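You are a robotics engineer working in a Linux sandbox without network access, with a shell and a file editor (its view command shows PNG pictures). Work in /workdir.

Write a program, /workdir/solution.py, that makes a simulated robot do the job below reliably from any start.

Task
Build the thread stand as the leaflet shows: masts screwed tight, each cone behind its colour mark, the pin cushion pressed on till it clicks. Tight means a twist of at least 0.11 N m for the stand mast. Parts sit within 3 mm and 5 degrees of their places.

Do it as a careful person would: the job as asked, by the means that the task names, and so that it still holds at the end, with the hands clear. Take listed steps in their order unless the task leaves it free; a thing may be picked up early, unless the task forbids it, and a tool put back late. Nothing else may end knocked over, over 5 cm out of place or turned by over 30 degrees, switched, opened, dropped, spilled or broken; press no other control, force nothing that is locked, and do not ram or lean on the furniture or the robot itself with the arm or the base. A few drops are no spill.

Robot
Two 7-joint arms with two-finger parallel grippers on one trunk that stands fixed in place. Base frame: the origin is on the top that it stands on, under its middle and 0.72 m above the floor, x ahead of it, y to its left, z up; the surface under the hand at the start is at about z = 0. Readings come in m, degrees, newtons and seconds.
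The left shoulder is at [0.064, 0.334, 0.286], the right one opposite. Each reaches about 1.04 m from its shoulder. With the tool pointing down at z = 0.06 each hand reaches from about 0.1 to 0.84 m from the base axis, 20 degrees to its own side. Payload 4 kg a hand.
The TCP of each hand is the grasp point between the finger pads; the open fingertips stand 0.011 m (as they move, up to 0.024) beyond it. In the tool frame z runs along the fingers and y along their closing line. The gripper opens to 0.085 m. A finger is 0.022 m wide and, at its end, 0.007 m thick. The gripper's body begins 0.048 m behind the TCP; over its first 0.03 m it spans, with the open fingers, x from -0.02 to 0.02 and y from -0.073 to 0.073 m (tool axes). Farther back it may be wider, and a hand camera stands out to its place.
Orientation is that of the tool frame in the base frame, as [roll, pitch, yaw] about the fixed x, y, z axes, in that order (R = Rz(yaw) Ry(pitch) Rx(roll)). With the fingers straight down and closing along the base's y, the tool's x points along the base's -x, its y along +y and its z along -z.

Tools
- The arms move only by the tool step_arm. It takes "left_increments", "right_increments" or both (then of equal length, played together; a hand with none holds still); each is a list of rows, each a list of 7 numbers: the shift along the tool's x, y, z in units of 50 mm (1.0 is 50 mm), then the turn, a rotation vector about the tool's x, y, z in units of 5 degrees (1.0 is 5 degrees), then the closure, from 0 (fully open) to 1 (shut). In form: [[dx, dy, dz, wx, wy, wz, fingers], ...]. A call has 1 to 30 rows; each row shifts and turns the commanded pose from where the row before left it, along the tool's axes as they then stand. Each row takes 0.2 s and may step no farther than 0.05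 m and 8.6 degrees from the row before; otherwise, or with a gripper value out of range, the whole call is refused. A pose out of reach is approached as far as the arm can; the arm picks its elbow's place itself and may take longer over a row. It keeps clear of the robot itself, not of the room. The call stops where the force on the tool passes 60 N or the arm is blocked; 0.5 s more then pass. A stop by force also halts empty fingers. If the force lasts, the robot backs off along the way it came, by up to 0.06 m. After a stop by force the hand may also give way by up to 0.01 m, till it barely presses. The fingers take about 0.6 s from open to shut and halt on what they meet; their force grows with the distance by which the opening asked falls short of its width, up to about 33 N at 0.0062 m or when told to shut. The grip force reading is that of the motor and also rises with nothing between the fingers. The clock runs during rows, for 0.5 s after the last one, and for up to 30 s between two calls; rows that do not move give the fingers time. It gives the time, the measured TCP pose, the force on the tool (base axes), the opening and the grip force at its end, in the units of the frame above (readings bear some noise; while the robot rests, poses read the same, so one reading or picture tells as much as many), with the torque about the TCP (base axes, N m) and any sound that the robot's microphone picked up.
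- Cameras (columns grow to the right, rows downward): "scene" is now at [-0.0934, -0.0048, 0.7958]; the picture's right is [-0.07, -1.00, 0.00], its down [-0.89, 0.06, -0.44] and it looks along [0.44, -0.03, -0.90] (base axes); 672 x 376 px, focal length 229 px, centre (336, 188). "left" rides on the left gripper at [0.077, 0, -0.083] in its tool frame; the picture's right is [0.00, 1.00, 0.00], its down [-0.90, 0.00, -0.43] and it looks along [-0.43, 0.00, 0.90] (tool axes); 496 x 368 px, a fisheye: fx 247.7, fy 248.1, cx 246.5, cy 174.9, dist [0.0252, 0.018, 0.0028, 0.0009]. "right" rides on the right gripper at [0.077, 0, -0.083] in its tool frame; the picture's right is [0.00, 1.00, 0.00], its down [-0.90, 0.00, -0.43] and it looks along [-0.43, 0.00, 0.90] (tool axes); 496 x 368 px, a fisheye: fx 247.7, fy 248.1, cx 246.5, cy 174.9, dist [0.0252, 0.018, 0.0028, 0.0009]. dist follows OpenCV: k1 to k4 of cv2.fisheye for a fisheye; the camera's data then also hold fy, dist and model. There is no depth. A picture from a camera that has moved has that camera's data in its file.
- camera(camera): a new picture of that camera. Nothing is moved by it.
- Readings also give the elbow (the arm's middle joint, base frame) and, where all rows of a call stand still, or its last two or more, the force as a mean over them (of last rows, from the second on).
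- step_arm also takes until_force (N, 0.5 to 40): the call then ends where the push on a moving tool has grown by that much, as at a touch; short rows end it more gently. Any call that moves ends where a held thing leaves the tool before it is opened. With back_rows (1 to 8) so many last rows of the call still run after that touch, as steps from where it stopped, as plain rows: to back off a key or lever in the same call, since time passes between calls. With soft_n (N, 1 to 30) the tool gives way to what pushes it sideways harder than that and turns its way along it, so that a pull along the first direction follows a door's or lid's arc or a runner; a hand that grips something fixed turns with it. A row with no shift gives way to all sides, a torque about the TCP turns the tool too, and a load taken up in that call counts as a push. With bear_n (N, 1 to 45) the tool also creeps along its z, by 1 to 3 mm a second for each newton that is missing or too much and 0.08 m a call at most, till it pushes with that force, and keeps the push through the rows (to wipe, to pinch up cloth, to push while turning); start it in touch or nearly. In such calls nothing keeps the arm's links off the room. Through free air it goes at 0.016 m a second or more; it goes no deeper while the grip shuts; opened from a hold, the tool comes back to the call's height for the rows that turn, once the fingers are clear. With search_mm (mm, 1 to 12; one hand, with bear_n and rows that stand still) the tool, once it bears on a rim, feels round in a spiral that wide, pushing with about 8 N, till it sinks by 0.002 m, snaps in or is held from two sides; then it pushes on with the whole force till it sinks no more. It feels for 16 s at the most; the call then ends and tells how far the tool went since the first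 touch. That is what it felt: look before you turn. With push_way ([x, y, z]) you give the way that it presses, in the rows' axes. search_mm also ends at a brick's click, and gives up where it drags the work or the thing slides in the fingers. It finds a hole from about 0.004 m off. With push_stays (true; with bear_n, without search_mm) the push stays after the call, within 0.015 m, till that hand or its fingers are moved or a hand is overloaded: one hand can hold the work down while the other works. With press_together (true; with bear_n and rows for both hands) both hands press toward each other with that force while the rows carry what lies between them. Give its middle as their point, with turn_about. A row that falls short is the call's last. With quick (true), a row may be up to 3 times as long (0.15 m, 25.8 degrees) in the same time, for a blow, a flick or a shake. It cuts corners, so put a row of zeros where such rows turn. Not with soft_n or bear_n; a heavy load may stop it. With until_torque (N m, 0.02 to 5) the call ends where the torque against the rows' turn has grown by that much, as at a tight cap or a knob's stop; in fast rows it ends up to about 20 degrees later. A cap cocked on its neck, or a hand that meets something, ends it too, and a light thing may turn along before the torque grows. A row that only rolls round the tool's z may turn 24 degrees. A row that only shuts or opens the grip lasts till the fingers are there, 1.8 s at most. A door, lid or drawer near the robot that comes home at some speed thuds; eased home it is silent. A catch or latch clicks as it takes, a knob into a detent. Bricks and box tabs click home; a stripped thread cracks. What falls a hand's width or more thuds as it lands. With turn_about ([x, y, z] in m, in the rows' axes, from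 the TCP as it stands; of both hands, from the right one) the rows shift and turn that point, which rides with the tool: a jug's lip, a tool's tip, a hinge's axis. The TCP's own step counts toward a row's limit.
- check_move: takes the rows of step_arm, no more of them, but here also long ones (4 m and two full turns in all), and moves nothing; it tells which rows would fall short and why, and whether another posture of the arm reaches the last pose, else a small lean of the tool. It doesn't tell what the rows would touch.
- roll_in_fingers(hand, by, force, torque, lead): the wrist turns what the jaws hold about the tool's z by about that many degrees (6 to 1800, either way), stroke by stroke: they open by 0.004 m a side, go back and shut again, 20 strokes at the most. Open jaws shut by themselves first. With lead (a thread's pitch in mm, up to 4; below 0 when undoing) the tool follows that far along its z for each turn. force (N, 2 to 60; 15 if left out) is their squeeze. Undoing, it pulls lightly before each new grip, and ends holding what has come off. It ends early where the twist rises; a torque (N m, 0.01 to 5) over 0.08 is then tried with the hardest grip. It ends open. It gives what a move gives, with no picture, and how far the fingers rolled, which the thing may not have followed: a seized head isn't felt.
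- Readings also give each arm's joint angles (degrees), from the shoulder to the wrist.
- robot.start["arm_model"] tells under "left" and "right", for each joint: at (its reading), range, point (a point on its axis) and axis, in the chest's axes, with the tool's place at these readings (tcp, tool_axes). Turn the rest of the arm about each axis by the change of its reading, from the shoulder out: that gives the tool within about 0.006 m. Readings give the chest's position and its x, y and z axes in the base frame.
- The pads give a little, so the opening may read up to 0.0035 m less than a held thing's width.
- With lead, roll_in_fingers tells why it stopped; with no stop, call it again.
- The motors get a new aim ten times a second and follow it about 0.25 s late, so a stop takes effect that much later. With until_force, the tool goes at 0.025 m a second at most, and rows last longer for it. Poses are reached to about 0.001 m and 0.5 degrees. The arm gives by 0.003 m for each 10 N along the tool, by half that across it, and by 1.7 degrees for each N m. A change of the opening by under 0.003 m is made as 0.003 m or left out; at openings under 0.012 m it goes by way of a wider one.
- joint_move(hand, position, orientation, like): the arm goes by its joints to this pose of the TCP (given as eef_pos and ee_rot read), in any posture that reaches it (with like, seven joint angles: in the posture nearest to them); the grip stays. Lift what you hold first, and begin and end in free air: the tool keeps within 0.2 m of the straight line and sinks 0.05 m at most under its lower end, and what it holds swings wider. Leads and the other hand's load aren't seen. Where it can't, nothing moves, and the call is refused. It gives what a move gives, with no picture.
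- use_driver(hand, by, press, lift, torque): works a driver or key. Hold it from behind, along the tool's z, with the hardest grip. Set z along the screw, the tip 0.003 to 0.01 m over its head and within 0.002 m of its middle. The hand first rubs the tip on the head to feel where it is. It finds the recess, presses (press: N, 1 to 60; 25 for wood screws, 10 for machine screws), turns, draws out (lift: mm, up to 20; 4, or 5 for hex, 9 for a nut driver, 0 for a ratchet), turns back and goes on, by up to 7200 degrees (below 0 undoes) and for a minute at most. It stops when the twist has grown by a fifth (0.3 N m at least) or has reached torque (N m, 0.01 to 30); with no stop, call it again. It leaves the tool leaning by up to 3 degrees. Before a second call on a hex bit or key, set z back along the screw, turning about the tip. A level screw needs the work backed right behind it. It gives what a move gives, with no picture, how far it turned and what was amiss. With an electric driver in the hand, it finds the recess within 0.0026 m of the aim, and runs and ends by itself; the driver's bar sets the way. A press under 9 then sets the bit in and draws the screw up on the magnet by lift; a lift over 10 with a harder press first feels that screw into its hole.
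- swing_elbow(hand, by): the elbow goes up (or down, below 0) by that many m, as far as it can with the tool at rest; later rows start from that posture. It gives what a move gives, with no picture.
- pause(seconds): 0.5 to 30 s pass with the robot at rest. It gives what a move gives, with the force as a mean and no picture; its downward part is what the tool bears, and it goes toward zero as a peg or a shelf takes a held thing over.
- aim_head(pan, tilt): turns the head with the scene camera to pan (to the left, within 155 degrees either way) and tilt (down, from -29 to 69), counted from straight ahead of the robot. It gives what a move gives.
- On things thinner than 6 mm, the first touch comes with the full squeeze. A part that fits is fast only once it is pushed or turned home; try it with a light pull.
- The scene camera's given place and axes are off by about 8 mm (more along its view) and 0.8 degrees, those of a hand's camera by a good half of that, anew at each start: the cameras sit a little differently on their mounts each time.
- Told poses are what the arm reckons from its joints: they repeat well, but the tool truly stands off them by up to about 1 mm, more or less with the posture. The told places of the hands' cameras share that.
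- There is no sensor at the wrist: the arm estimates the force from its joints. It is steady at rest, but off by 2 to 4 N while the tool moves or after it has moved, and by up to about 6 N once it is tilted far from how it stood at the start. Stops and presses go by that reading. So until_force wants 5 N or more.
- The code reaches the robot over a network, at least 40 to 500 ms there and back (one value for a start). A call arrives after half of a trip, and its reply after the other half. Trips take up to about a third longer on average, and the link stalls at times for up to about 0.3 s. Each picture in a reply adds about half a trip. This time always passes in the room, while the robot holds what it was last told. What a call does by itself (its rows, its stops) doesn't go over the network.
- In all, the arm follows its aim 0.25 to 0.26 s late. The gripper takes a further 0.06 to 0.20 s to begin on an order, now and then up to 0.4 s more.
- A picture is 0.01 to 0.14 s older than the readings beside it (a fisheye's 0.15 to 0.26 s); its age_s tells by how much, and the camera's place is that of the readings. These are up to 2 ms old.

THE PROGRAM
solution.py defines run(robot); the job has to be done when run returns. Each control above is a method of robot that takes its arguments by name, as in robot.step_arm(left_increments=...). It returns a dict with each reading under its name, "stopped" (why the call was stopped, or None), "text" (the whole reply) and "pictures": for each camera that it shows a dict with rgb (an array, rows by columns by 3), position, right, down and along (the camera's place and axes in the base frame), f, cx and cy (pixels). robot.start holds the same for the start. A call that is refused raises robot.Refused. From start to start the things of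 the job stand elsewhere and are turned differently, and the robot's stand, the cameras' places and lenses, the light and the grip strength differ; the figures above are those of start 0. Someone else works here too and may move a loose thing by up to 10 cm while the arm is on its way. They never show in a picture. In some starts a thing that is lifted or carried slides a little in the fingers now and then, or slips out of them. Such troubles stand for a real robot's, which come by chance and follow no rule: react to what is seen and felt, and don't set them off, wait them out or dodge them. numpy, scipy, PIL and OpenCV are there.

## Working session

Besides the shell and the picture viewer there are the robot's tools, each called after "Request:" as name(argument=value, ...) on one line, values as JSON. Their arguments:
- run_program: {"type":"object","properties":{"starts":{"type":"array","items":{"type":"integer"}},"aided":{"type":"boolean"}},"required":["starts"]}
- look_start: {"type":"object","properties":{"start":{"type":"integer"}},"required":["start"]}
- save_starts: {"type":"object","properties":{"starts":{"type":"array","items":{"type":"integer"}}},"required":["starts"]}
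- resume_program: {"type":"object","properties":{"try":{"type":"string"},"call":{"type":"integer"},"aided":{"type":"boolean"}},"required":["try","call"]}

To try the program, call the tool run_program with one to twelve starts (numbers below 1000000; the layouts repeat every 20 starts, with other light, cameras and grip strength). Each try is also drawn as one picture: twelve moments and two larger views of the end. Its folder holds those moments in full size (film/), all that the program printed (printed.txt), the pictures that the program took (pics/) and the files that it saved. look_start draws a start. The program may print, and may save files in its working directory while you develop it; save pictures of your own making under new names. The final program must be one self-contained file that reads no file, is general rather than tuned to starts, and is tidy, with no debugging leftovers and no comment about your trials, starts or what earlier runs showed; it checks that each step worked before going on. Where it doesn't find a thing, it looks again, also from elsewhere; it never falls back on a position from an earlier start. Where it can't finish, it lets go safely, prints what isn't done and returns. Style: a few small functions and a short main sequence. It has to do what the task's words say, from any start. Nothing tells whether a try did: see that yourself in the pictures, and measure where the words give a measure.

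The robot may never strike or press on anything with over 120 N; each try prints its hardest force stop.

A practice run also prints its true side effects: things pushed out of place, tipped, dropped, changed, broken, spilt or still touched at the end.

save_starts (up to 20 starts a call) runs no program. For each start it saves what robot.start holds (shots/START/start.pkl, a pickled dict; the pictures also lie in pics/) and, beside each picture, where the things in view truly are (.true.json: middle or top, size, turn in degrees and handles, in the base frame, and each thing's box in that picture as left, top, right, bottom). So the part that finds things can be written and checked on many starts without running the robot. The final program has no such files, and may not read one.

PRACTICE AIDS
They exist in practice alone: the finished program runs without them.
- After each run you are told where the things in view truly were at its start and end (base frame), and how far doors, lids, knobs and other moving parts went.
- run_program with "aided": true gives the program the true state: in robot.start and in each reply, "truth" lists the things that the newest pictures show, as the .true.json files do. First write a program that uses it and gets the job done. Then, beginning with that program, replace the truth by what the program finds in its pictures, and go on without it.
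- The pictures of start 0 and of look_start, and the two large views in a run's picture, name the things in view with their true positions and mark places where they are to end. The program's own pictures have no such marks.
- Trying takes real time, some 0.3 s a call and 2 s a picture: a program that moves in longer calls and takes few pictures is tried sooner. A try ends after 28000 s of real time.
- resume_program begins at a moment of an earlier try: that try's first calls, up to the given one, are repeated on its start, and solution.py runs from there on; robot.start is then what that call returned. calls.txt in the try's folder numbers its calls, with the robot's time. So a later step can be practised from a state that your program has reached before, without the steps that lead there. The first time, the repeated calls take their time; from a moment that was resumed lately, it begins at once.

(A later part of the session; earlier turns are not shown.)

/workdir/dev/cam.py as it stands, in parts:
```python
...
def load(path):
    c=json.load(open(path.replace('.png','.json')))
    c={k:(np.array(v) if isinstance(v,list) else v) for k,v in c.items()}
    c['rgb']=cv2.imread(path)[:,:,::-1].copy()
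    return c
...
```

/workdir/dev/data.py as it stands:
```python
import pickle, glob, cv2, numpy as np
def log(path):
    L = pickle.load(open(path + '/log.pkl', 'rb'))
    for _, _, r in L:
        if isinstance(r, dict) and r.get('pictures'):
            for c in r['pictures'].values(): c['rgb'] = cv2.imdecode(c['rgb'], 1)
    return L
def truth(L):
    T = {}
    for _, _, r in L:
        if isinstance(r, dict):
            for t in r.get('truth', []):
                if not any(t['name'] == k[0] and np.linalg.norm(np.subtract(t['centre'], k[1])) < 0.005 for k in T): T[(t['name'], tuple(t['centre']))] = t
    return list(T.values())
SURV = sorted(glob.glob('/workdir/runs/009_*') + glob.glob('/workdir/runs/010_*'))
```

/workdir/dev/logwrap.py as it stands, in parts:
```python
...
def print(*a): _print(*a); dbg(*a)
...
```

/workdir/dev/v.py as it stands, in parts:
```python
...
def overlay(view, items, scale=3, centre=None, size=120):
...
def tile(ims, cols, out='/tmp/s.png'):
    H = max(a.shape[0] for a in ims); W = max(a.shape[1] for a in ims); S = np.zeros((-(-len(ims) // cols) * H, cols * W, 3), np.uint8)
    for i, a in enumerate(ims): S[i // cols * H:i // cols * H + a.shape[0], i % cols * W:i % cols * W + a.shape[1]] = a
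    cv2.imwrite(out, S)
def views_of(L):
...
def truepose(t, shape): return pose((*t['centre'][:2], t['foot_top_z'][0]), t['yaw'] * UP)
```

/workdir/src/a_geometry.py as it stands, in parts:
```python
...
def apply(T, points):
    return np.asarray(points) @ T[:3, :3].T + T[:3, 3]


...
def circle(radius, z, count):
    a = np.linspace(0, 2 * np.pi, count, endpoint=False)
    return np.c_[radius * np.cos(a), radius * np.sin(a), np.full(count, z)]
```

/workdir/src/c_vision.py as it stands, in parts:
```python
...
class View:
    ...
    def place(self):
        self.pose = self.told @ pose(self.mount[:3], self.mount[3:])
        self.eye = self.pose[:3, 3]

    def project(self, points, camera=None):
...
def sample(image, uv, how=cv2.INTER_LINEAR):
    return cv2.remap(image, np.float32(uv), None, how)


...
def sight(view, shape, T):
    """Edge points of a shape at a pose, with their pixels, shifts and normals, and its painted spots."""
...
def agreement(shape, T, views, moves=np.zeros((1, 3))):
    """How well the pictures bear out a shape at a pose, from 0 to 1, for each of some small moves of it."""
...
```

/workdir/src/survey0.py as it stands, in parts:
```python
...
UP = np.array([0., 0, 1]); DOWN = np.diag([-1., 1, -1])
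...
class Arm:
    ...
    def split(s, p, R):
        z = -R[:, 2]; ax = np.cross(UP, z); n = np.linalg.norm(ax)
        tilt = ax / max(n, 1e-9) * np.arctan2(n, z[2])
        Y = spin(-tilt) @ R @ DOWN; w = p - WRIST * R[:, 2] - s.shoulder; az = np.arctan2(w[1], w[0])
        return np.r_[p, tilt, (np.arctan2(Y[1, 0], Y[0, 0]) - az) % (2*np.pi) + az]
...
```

```bash
cd /workdir; cat > dev/t2.py <<'EOF'
from v import *
import collections
M=pickle.load(open('/tmp/mounts.pkl','rb'))
C=collections.defaultdict(list); E=collections.defaultdict(list)
SH={'spindle':SPINDLE,'cone holder':HOLDER,'twist cone':CONES['red'],'thimble':THIMBLE,'stand mast':MAST,'pin cushion':CUSHION,'thread guide bar':BAR,'thread stand base':BASE}
def cols(v,P):
    uv=v.project(P)[None]; return sample(v.colour,uv)[0][sample(v.open,uv)[0]>0.9]
for d in SURV:
    L = log(d); T = truth(L); V = [v for v in views_of(L) if v.name!='scene']
    for v in V: v.mount[:]=M[d,v.name]; v.place()
    for t in T:
        if t['name'] not in SH or t['tilt']>3: continue
        s=SH[t['name']]; P=truepose(t,s); h='left' if t['centre'][1]>0 else 'right'
        vs=[v for v in V if v.name==h][:6] if s is not BASE else [v for v in V if v.name==h][6:]
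        Q=fit(s,P,vs,(0.003,0.003,0.002,0,0,1 if isinstance(s,Slab) else 0))
        got=collections.defaultdict(list)
        for v in vs:
            _,_,_,_,spots,paints=sight(v,s,Q)
            for p in set(paints): got[p].append(cols(v,spots[paints==p]))
            if s is BASE:
                for x,n in zip(HOLES,THREADS): got['mark_'+n].append(cols(v,apply(Q,box((x*MM-.012,x*MM+.012),(-.036,-.032),(.02,.02)))))
                got['mat'].append(cols(v,apply(Q,circle(0.19,0,12)))); 
            if s is CUSHION: got['wood'].append(cols(v,apply(Q,circle(0.05,0,12))))
        for p,c in got.items():
            c=np.vstack(c)
            if p=='red':
                m=np.median(c,0); p='red' if m[1]>0.35 else 'blue' if m[2]>0.15 else 'green' if m[1]<-0.1 else 'cream'
                s=CONES[p]
            C[p+('_eye' if s is BAR and p=='white' else '')].append(c)
        E[t['name']].append([*((Q-P)[:3,3]*1e3),agreement(s,Q,vs)[0]])
for p,c in C.items():
    c=np.vstack(c); q=np.percentile(c,[16,50,84],axis=0); print('%-12s'%p,len(c),q[1],(q[2]-q[0])/2, np.percentile(c,3,axis=0),np.percentile(c,97,axis=0))
for n,e in E.items():
    e=np.array(e); print('%-18s'%n,len(e),'mean',e[:,:3].mean(0),'sd',e[:,:3].std(0),'max',abs(e[:,:3]).max(0),'score',np.percentile(e[:,3],[0,10,50,100]))
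EOF
cd dev; python3 t2.py
```

```text
plate        1781 [ 0.28 -0.06 -0.  ] [0.3  0.03 0.04] [-0.39 -0.12 -0.09] [ 0.62 -0.01  0.05]
mark_blue    448 [-0.12 -0.2   0.43] [0.37 0.03 0.08] [-0.78 -0.26  0.29] [ 0.21 -0.16  0.56]
mark_red     448 [-0.06  0.75  0.03] [0.18 0.11 0.02] [-0.4   0.56 -0.02] [0.27 0.92 0.06]
mark_cream   448 [ 0.66 -0.01 -0.07] [0.11 0.01 0.03] [ 0.46 -0.07 -0.14] [ 0.9   0.02 -0.  ]
mark_green   448 [ 0.06 -0.4  -0.27] [0.29 0.04 0.07] [-0.61 -0.47 -0.42] [ 0.3  -0.35 -0.21]
mat          487 [ 0.   -0.2  -0.22] [0.31 0.17 0.06] [-0.76 -0.28 -0.45] [ 0.45  0.18 -0.11]
white        8660 [ 0.58 -0.01 -0.05] [0.22 0.03 0.04] [ 0.04 -0.05 -0.17] [0.89 0.06 0.02]
card         4054 [ 0.24  0.04 -0.19] [0.17 0.05 0.06] [-0.27 -0.07 -0.29] [ 0.48  0.17 -0.04]
cream        3561 [-0.17  0.02 -0.17] [0.57 0.09 0.23] [-1.05 -0.24 -0.44] [0.58 0.17 0.35]
red          1334 [-0.48  0.57 -0.17] [0.49 0.25 0.08] [-1.13  0.   -0.31] [ 0.31  0.79 -0.04]
teak         1072 [ 0.22  0.19 -0.22] [0.31 0.09 0.13] [-0.43  0.07 -0.45] [ 0.68  0.35 -0.08]
white_eye    1077 [ 0.61  0.   -0.04] [0.15 0.03 0.03] [ 0.31 -0.04 -0.11] [0.91 0.07 0.02]
gold         1386 [-0.15  0.19 -0.63] [0.34 0.11 0.29] [-0.73 -0.01 -1.29] [ 0.31  0.39 -0.32]
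black        1805 [-0.54  0.02 -0.14] [0.34 0.08 0.06] [-1.27 -0.14 -0.29] [ 0.02  0.13 -0.05]
orange       1077 [ 0.21  0.32 -0.68] [0.1  0.1  0.12] [-0.48  0.09 -0.79] [ 0.39  0.5  -0.4 ]
wood         495 [ 0.41  0.08 -0.25] [0.1  0.04 0.06] [-0.09 -0.01 -0.36] [ 0.57  0.15 -0.15]
green        775 [-0.46 -0.12 -0.35] [0.45 0.14 0.08] [-1.09 -0.32 -0.46] [ 0.34  0.07 -0.17]
blue         214 [-0.39  0.    0.16] [0.47 0.07 0.19] [-1.02 -0.13 -0.15] [0.35 0.14 0.47]
thread stand base  14 mean [-0.17  0.14 -0.  ] sd [0.94 0.83 0.  ] max [2.17 2.52 0.01] score [0.57 0.62 0.65 0.71]
spindle            56 mean [-0.67  0.08 -0.08] sd [0.73 1.04 0.7 ] max [2.73 3.03 1.7 ] score [0.16 0.22 0.38 0.52]
cone holder        42 mean [-0.68  0.23  1.2 ] sd [0.97 0.78 0.86] max [2.44 2.16 3.27] score [0.38 0.48 0.54 0.64]
twist cone         56 mean [0.51 0.18 0.9 ] sd [0.68 0.82 0.84] max [2.06 2.27 2.62] score [0.31 0.35 0.48 0.62]
thread guide bar   14 mean [-0.55 -0.02  0.81] sd [1.03 0.57 0.79] max [2.14 1.11 2.45] score [0.41 0.45 0.48 0.55]
thimble            13 mean [ 0.13  0.26 -0.29] sd [0.93 0.85 0.66] max [2.26 2.3  1.5 ] score [0.46 0.47 0.51 0.59]
stand mast         24 mean [ 0.41  0.25 -0.34] sd [0.81 0.79 0.53] max [1.47 1.73 1.44] score [0.27 0.31 0.36 0.43]
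pin cushion        7 mean [-0.15  0.42 -0.83] sd [1.   0.8  0.93] max [1.66 1.69 2.52] score [0.3  0.37 0.53 0.58]
```

```bash
cd /workdir; cat > dev/t3.py <<'EOF'
from v import *
M=pickle.load(open('/tmp/mounts.pkl','rb'))
SH={'spindle':SPINDLE,'cone holder':HOLDER,'twist cone':CONES['red'],'thimble':THIMBLE,'stand mast':MAST,'pin cushion':CUSHION}
d=SURV[0]; L = log(d); T = truth(L); V = [v for v in views_of(L) if v.name!='scene']
for v in V: v.mount[:]=M[d,v.name]; v.place()
ims=[]; done=[]
for t in T:
    if t['name'] not in SH or t['tilt']>3 or done.count(t['name'])>=(2 if t['name']=='twist cone' else 1): continue
    done.append(t['name'])
    s=SH[t['name']]; P=truepose(t,s); h='left' if t['centre'][1]>0 else 'right'
    vs=[v for v in V if v.name==h][:6]
    Q=fit(s,P,vs,(0.003,0.003,0.002,0,0,0))
    for v in vs:
        im=overlay(v,[(s,Q)],4,apply(Q,s.height/2*UP),70)
        c=v.project(apply(Q,s.height/2*UP))
        for u in v.project(sight(v,s,Q)[4]): cv2.circle(im,tuple(np.int32(140-(u-c)*4)),1,(0,255,255),-1)
        ims.append(im)
tile(ims,6)
EOF
cd dev; python3 t3.py
```

```text
(no output)
```

View /tmp/s.png

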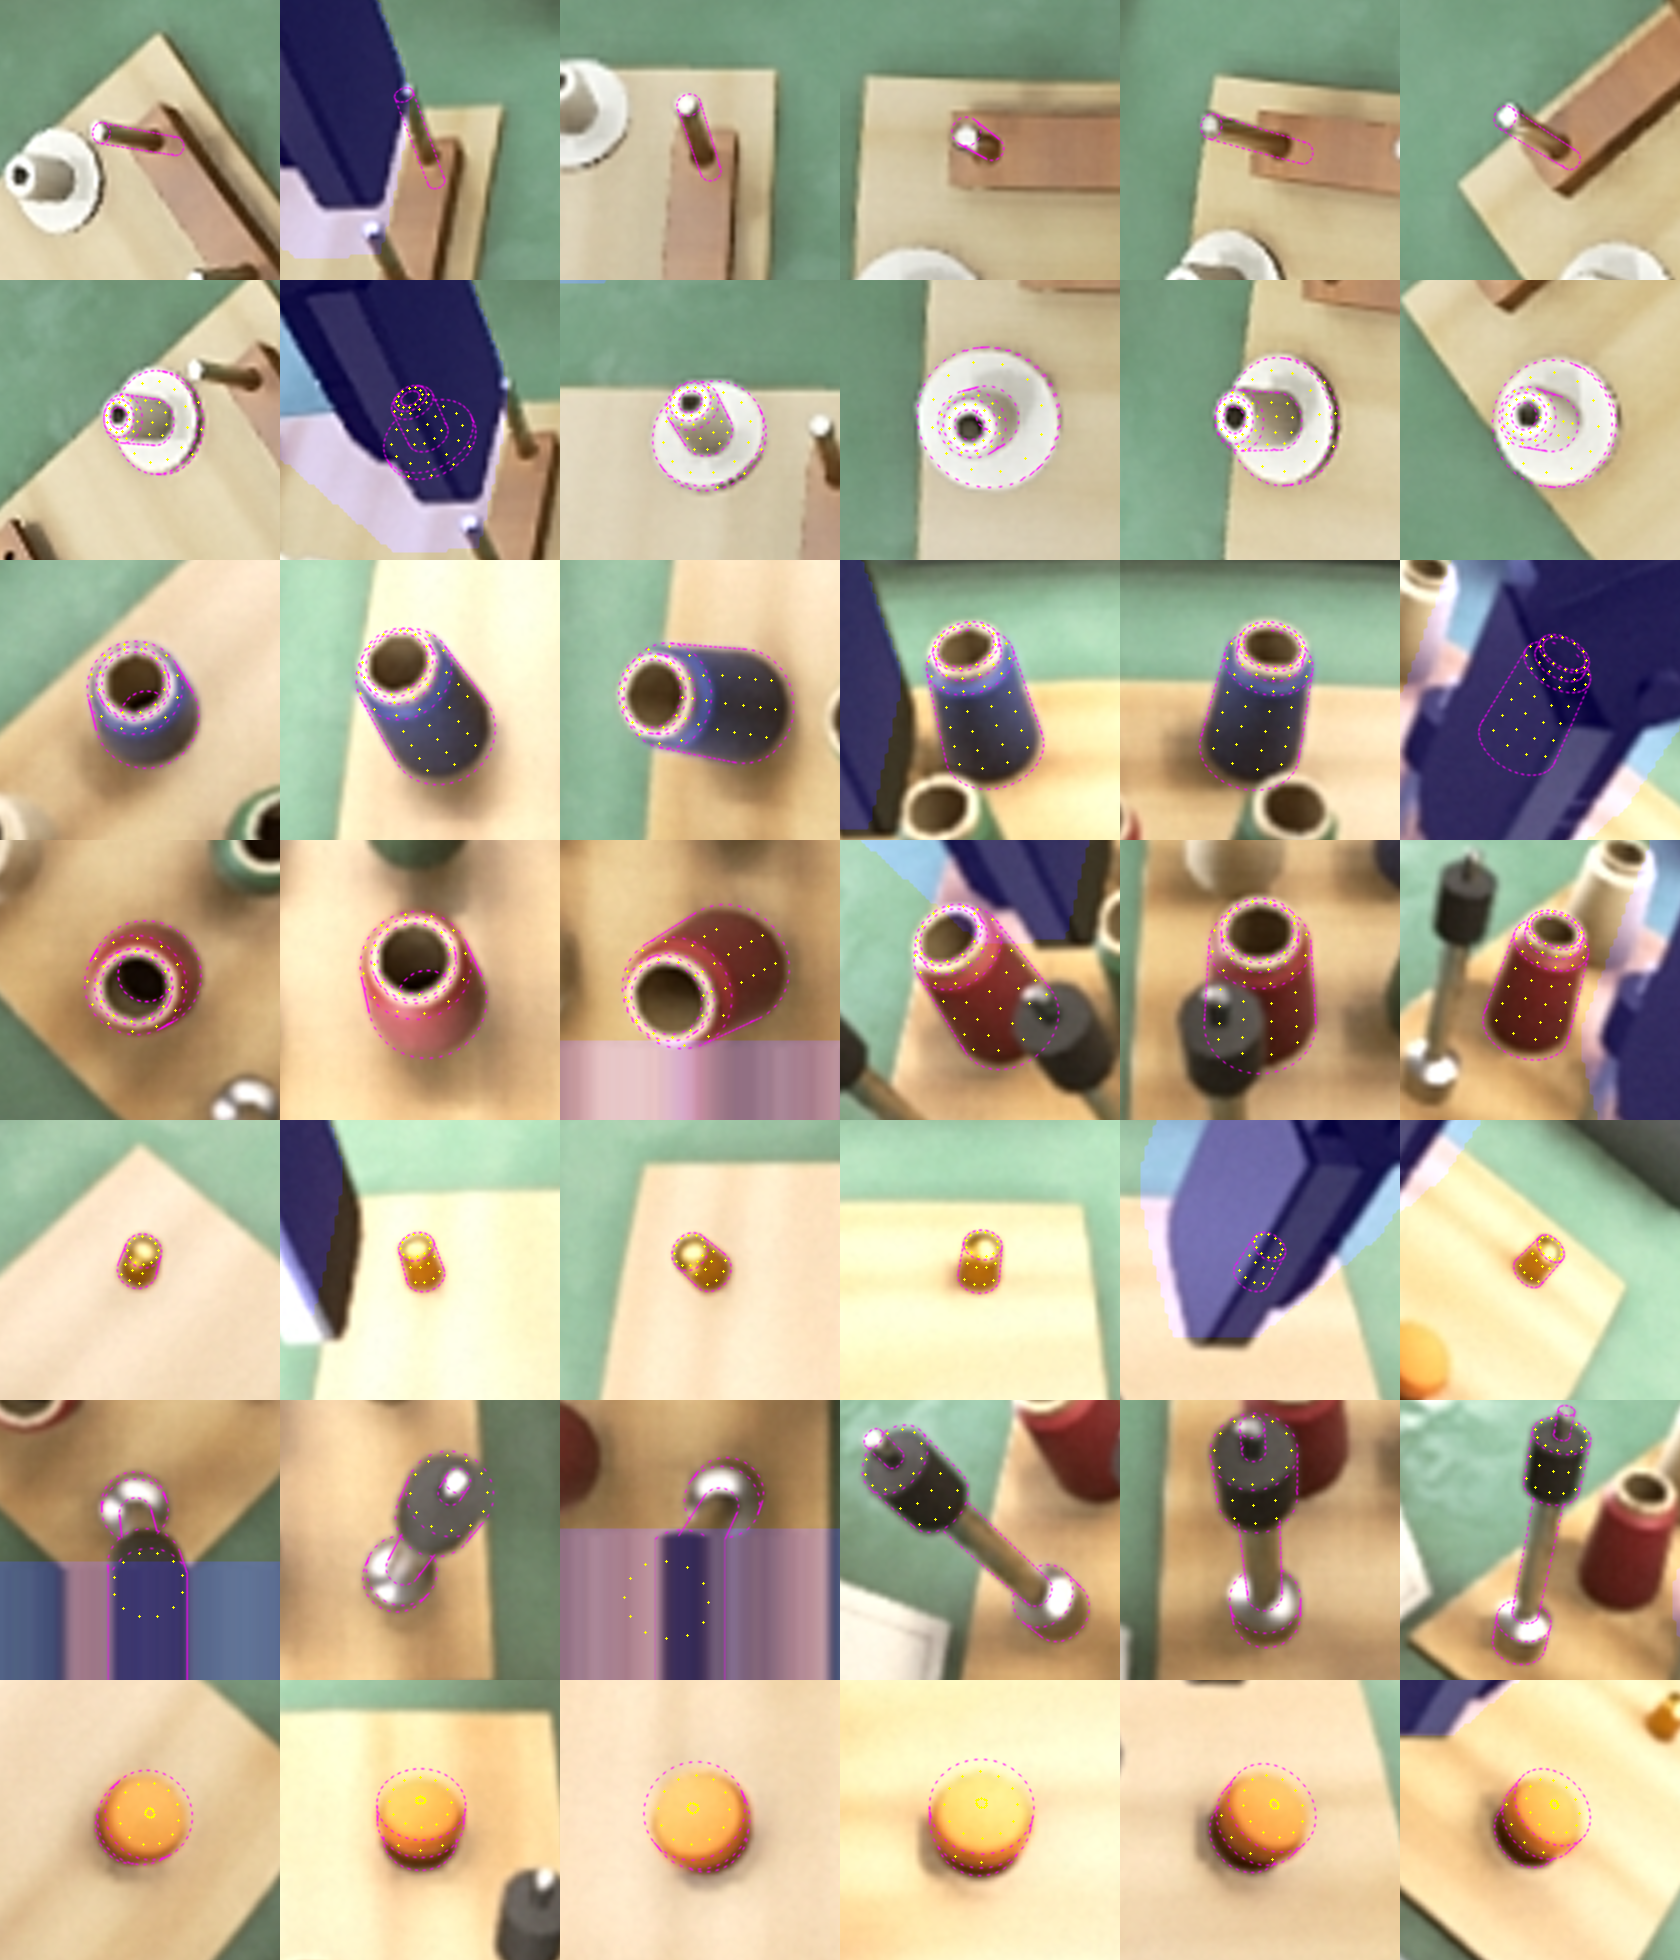

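```bash
cd /workdir; python3 - <<'EOF'
import cv2,glob,numpy as np
fs=[f'runs/008_start11/pics/{n}_right.png' for n in '206 209 213 215 229 233 235 263 267 271'.split()]+['runs/005_start11/pics/012_right.png','runs/005_start11/pics/022_right.png']+[f'runs/007_start11/pics/{n}_left.png' for n in '068 071 075 140 145 147'.split()]
ims=[]
for f in fs:
    a=cv2.imread(f)[::-1,::-1][40:260,150:350]; a=cv2.resize(a,None,fx=1.6,fy=1.6,interpolation=cv2.INTER_CUBIC); cv2.putText(a,f[-13:-4],(4,14),0,0.45,(0,255,255),1); ims.append(a)
cv2.imwrite('/tmp/s.png',np.vstack([np.hstack(ims[i:i+6]) for i in range(0,18,6)]))
EOF
```

```text
(no output)
```

View /tmp/s.png

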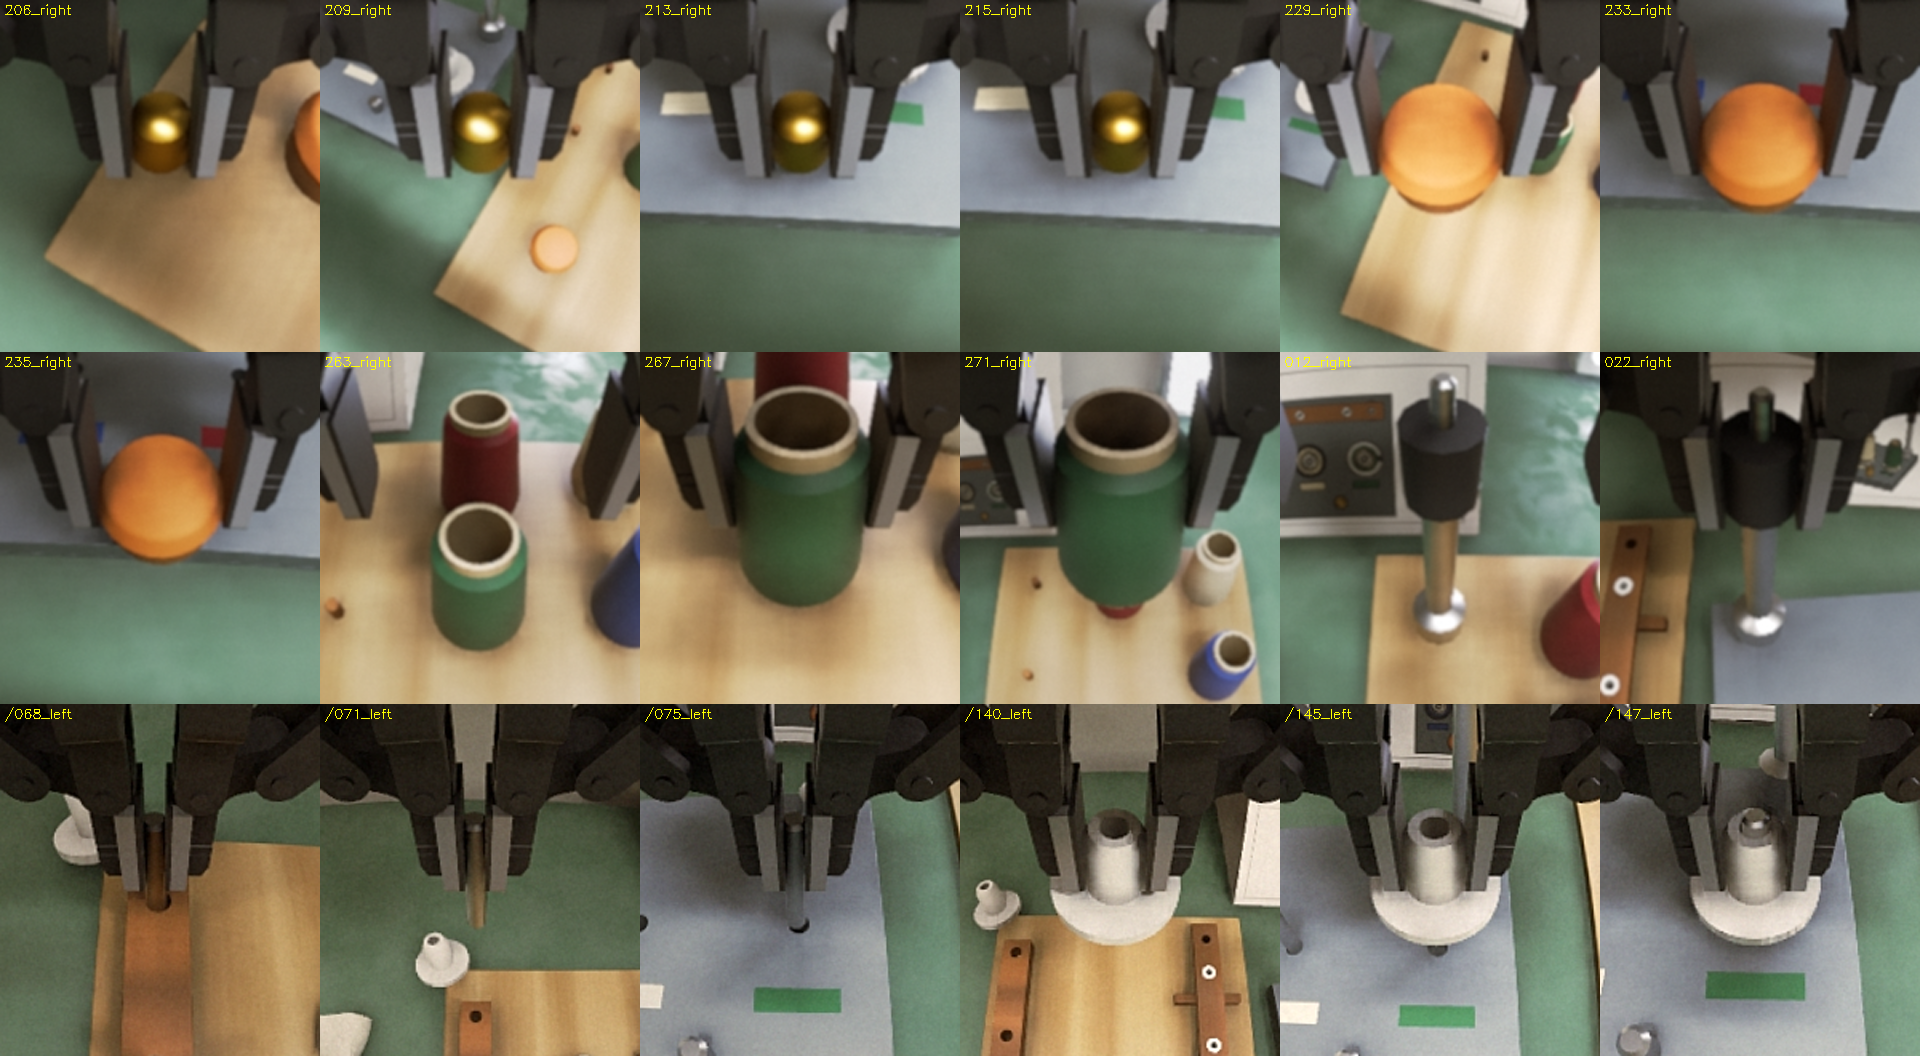

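```bash
cd /workdir; ls; ls src dev runs; cat src/a_geometry.py src/b_shapes.py
```

```text
dev
pics
runs
shots
solution.py
src
start0
tab.py
dev:
ba.py
cal11_left_60.npy
cal11_left_61.npy
cal11_left_90.npy
cal11_left_91.npy
cam.py
col.py
data.py
hand.py
lib0.py
logwrap.py
prof.py
sheet.py
t1.py
t2.py
t3.py
v.py

runs:
002_start1
003_start11
004_start11
005_start11
006_start11
007_start11
008_start11
009_start0
009_start4
010_start21
010_start22
010_start23
010_start25
010_start26
010_start27
010_start29
010_start30
010_start32
010_start33
010_start35
010_start36

src:
a_geometry.py
b_shapes.py
c_vision.py
d_hand.py
survey0.py
"""Builds the thread stand: masts, spindles, holders, thimble, pin cushion, cones, guide bar.

Lengths are in metres, angles in degrees, and poses are 4 x 4 matrices in the robot's base frame.
"""
import itertools

import cv2
import numpy as np
from scipy import ndimage
from scipy.spatial.transform import Rotation

MM = 0.001
UP = np.array([0.0, 0.0, 1.0])


class Trouble(Exception):
    """A step did not work out."""


# ---------------------------------------------------------------- poses

def pose(at=(0, 0, 0), turn=(0, 0, 0)):
    """The pose at a point, turned by a rotation vector."""
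    T = np.eye(4)
    T[:3, :3], T[:3, 3] = Rotation.from_rotvec(turn, degrees=True).as_matrix(), at
    return T


def yawed(angle):
    return pose(turn=angle * UP)


def lifted(T, height):
    return pose(height * UP) @ T


def apply(T, points):
    return np.asarray(points) @ T[:3, :3].T + T[:3, 3]


def inverse(T):
    return np.linalg.inv(T)


def turn_of(T):
    return Rotation.from_matrix(T[:3, :3]).as_rotvec(degrees=True)


def tilt_of(axis):
    """The rotation vector that takes the vertical to this axis."""
    hinge = np.cross(UP, axis) + (1e-9, 0, 0)
    return hinge / norm(hinge) * np.degrees(np.arctan2(norm(hinge), axis[2]))


def norm(v):
    return np.linalg.norm(v, axis=-1)


def grid(*ranges):
    return np.stack(np.meshgrid(*ranges, indexing="ij"), -1).reshape(-1, len(ranges))


def box(x, y, z, step=8 * MM):
    """Points that fill a box."""
    return grid(*[np.linspace(a, b, int(np.ceil(abs(b - a) / step)) + 1) for a, b in (x, y, z)])


def circle(radius, z, count):
    a = np.linspace(0, 2 * np.pi, count, endpoint=False)
    return np.c_[radius * np.cos(a), radius * np.sin(a), np.full(count, z)]


# ---------------------------------------------------------------- shapes of the parts

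# Each material's look under even light: mean and spread of log brightness, log red/green, log blue/green.
PAINT = {
    "mat": (0, -0.22, -0.2, 0.5, 0.1, 0.08),
    "wood": (0.2, 0.2, -0.4, 0.4, 0.08, 0.15),
    "plate": (0.1, -0.1, 0.1, 0.5, 0.08, 0.08),
    "white": (0.4, 0, 0, 0.3, 0.06, 0.08),
    "black": (-1, 0, 0, 0.4, 0.15, 0.15),
    "hole": (-1, 0, 0, 0.4, 0.15, 0.15),
    "teak": (-0.2, 0.4, -0.3, 0.4, 0.1, 0.15),
    "gold": (-0.2, 0.2, -0.9, 0.5, 0.1, 0.3),
    "orange": (0, 0.4, -0.7, 0.4, 0.1, 0.2),
    "card": (0, 0.1, -0.2, 0.4, 0.1, 0.2),
    "red": (-0.8, 0.7, 0, 0.5, 0.2, 0.1),
    "green": (-0.5, -0.3, -0.3, 0.5, 0.2, 0.1),
    "blue": (-0.6, -0.1, 0.5, 0.5, 0.1, 0.2),
    "cream": (0.1, 0.1, -0.2, 0.4, 0.05, 0.1),
}
THREADS = ("blue", "red", "cream", "green")


class Turned:
    """A solid of revolution, from its section: rows of radius and height in mm, and the paint up to the next row."""

    def __init__(self, section):
        self.section = np.array([row[:2] for row in section]) * MM
        self.paints = [row[2] for row in section[:-1]]
        self.radius, self.height = self.section.max(0)
        self.points = np.vstack([circle(r, z, 24) for r, z in self.section])
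        self.solid = np.zeros((800, 200), np.uint8)
        cv2.fillPoly(self.solid, [np.int32(self.section * 4000 + 0.5)], 1)
        self.solid = cv2.erode(self.solid, np.ones((5, 5)))

    def seen(self, points, eye):
        way = (eye - points) / norm(eye - points)[:, None]
        rays = points[:, None] + way[:, None] * np.linspace(1.5 * MM, 1.1 * self.height + self.radius, 40)[:, None]
        r, z = np.int32(norm(rays[..., :2]) * 4000), np.int32(rays[..., 2] * 4000)
        return ~(self.solid[z.clip(0, 799), r.clip(0, 199)] * (z > 0)).any(1)

    def features(self, eye):
        """What an eye sees of it: edge points with their directions, and surface points with their paints."""
        edges, ways, spots, paints = [], [], [], []
        for r, z in self.section[self.section[:, 0] > 0]:
            edges.append(circle(r, z, int(6 + 1500 * r)))
            ways.append(np.cross(UP, edges[-1]))
        for a, b, paint in zip(self.section, self.section[1:], self.paints):
            steps = np.linspace(a, b, 2 * int(norm(b - a) / (4 * MM)) + 3)[1::2]
            if b[1] - a[1] > 2 * MM:
                slope = (b[0] - a[0]) / (b[1] - a[1])
                half = np.arccos(np.clip((a[0] + slope * (eye[2] - a[1])) / (norm(eye[:2]) + 1e-9), -1, 1))
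                for angle in np.arctan2(eye[1], eye[0]) + np.array([half, -half]) if 0.2 < half < 2.9 else ():
                    outward = np.array([[np.cos(angle), np.sin(angle), 0], UP])
                    edges.append(steps @ outward)
                    ways.append(np.tile((b - a) @ outward, (len(steps), 1)))
            for r, z in steps[len(steps) // 4::3] if paint else ():
                ring = circle(r, z, 12)
                normals = ring / r * (b - a)[1] * (1, 1, 0) - (b - a)[0] * UP
                facing = (normals * (eye - ring)).sum(1) > 0.3 * norm(normals) * norm(eye - ring)
                spots.append(ring[facing])
                paints += [paint] * facing.sum()
        edges, ways, spots = np.vstack(edges), np.vstack(ways), np.vstack(spots + [np.zeros((0, 3))])
        keep, painted = self.seen(edges, eye), self.seen(spots, eye)
        return edges[keep], ways[keep], spots[painted], np.array(paints)[painted]


class Slab:
    """A box with its origin under its middle, and with patches on its top: x, y, half sizes or radius, paint."""

    def __init__(self, size, paint, patches=()):
        x, y, self.height = np.array(size) * (MM / 2, MM / 2, MM)
        self.radius, self.half = np.hypot(x, y), np.array([x, y])
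        self.points = box((-x, x), (-y, y), (0, self.height), 0.03)
        self.rim, self.rim_ways = self.outline(x, y, 8 * MM)
        top = [(self.rim, self.rim_ways)]
        spots = box((-0.9 * x, 0.9 * x), (-0.7 * y, 0.7 * y), (0, 0), 0.04)
        self.paints = [paint] * len(spots)
        for u, v, half, patch in patches:
            centre = np.array([u, v, 0]) * MM
            if np.ndim(half):
                edge, way = self.outline(half[0] * MM, half[1] * MM, 3 * MM)
            else:
                edge = circle(half * MM, 0, 12)
                way = np.cross(UP, edge)
            top.append((edge + centre, way))
            if patch:
                spots = np.vstack([spots, centre + 0.7 * edge[::3]])
                self.paints += [patch] * len(edge[::3])
        self.edges, self.ways = (np.vstack(rows) for rows in zip(*top))
        self.edges, self.spots = self.edges + self.height * UP, spots + self.height * UP

    @staticmethod
    def outline(x, y, step):
        corners = np.array([(-x, -y, 0), (x, -y, 0), (x, y, 0), (-x, y, 0), (-x, -y, 0)])
        sides = [np.linspace(a, b, int(norm(b - a) / step) + 2)[1:-1] for a, b in zip(corners, corners[1:])]
        return np.vstack(sides), np.repeat(np.diff(corners, axis=0), [len(s) for s in sides], axis=0)

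    def features(self, eye):
        outward = np.cross(self.rim_ways, UP) / norm(self.rim_ways)[:, None]
        keep = (outward * (eye - self.rim)).sum(1) > 0.1 * norm(eye - self.rim)
        return (np.vstack([self.edges, self.rim[keep]]), np.vstack([self.ways, self.rim_ways[keep]]),
                self.spots, np.array(self.paints))


HOLES = (-108, -36, 36, 108)
BASE = Slab((290, 160, 20), "plate", [(x, 0, 4.4, None) for x in HOLES] + [(x, -34, (17, 5), None) for x in HOLES])
BAR = Slab((270, 22, 6), "teak", [(x, 0, 5.5, "white") for x in (-90, -30, 30, 90)]
           + [(x, 0, 3.7, None) for x in (-120, 120)])
RACK = Slab((234, 24, 14), "teak")
MAST = Turned([(0, 0, None), (12.5, 0, None), (12.5, 17, None), (6, 22, None), (6, 100, None), (11, 100, "black"),
               (11, 126, "black"), (3, 126, None), (3, 138, None), (0, 138, None)])
SPINDLE = Turned([(0, 0, None), (4, 0, None), (4, 60, None), (0, 60, None)])
HOLDER = Turned([(4.5, 0, "white"), (23, 0, "white"), (23, 5, "white"), (10.3, 5, "white"), (10.3, 29, "white"),
                 (8, 32, "white"), (4.5, 32, None), (4.5, 0, None)])
THIMBLE = Turned([(6, 0, "gold"), (9, 0, "gold"), (8, 22, "gold"), (0, 23, None), (0, 20, None), (6, 0, None)])
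CUSHION = Turned([(4, 0, None), (16, 0, None), (16, 14, None), (18.5, 14, "orange"), (18.5, 27, "orange"),
                  (0, 29, None)])
CONES = {thread: Turned([(11, 0, thread), (22, 0, thread), (17.5, 57, thread), (13, 60, "card"), (13, 66, "card"),
                         (11, 66, None), (11, 0, None)]) for thread in THREADS}
```

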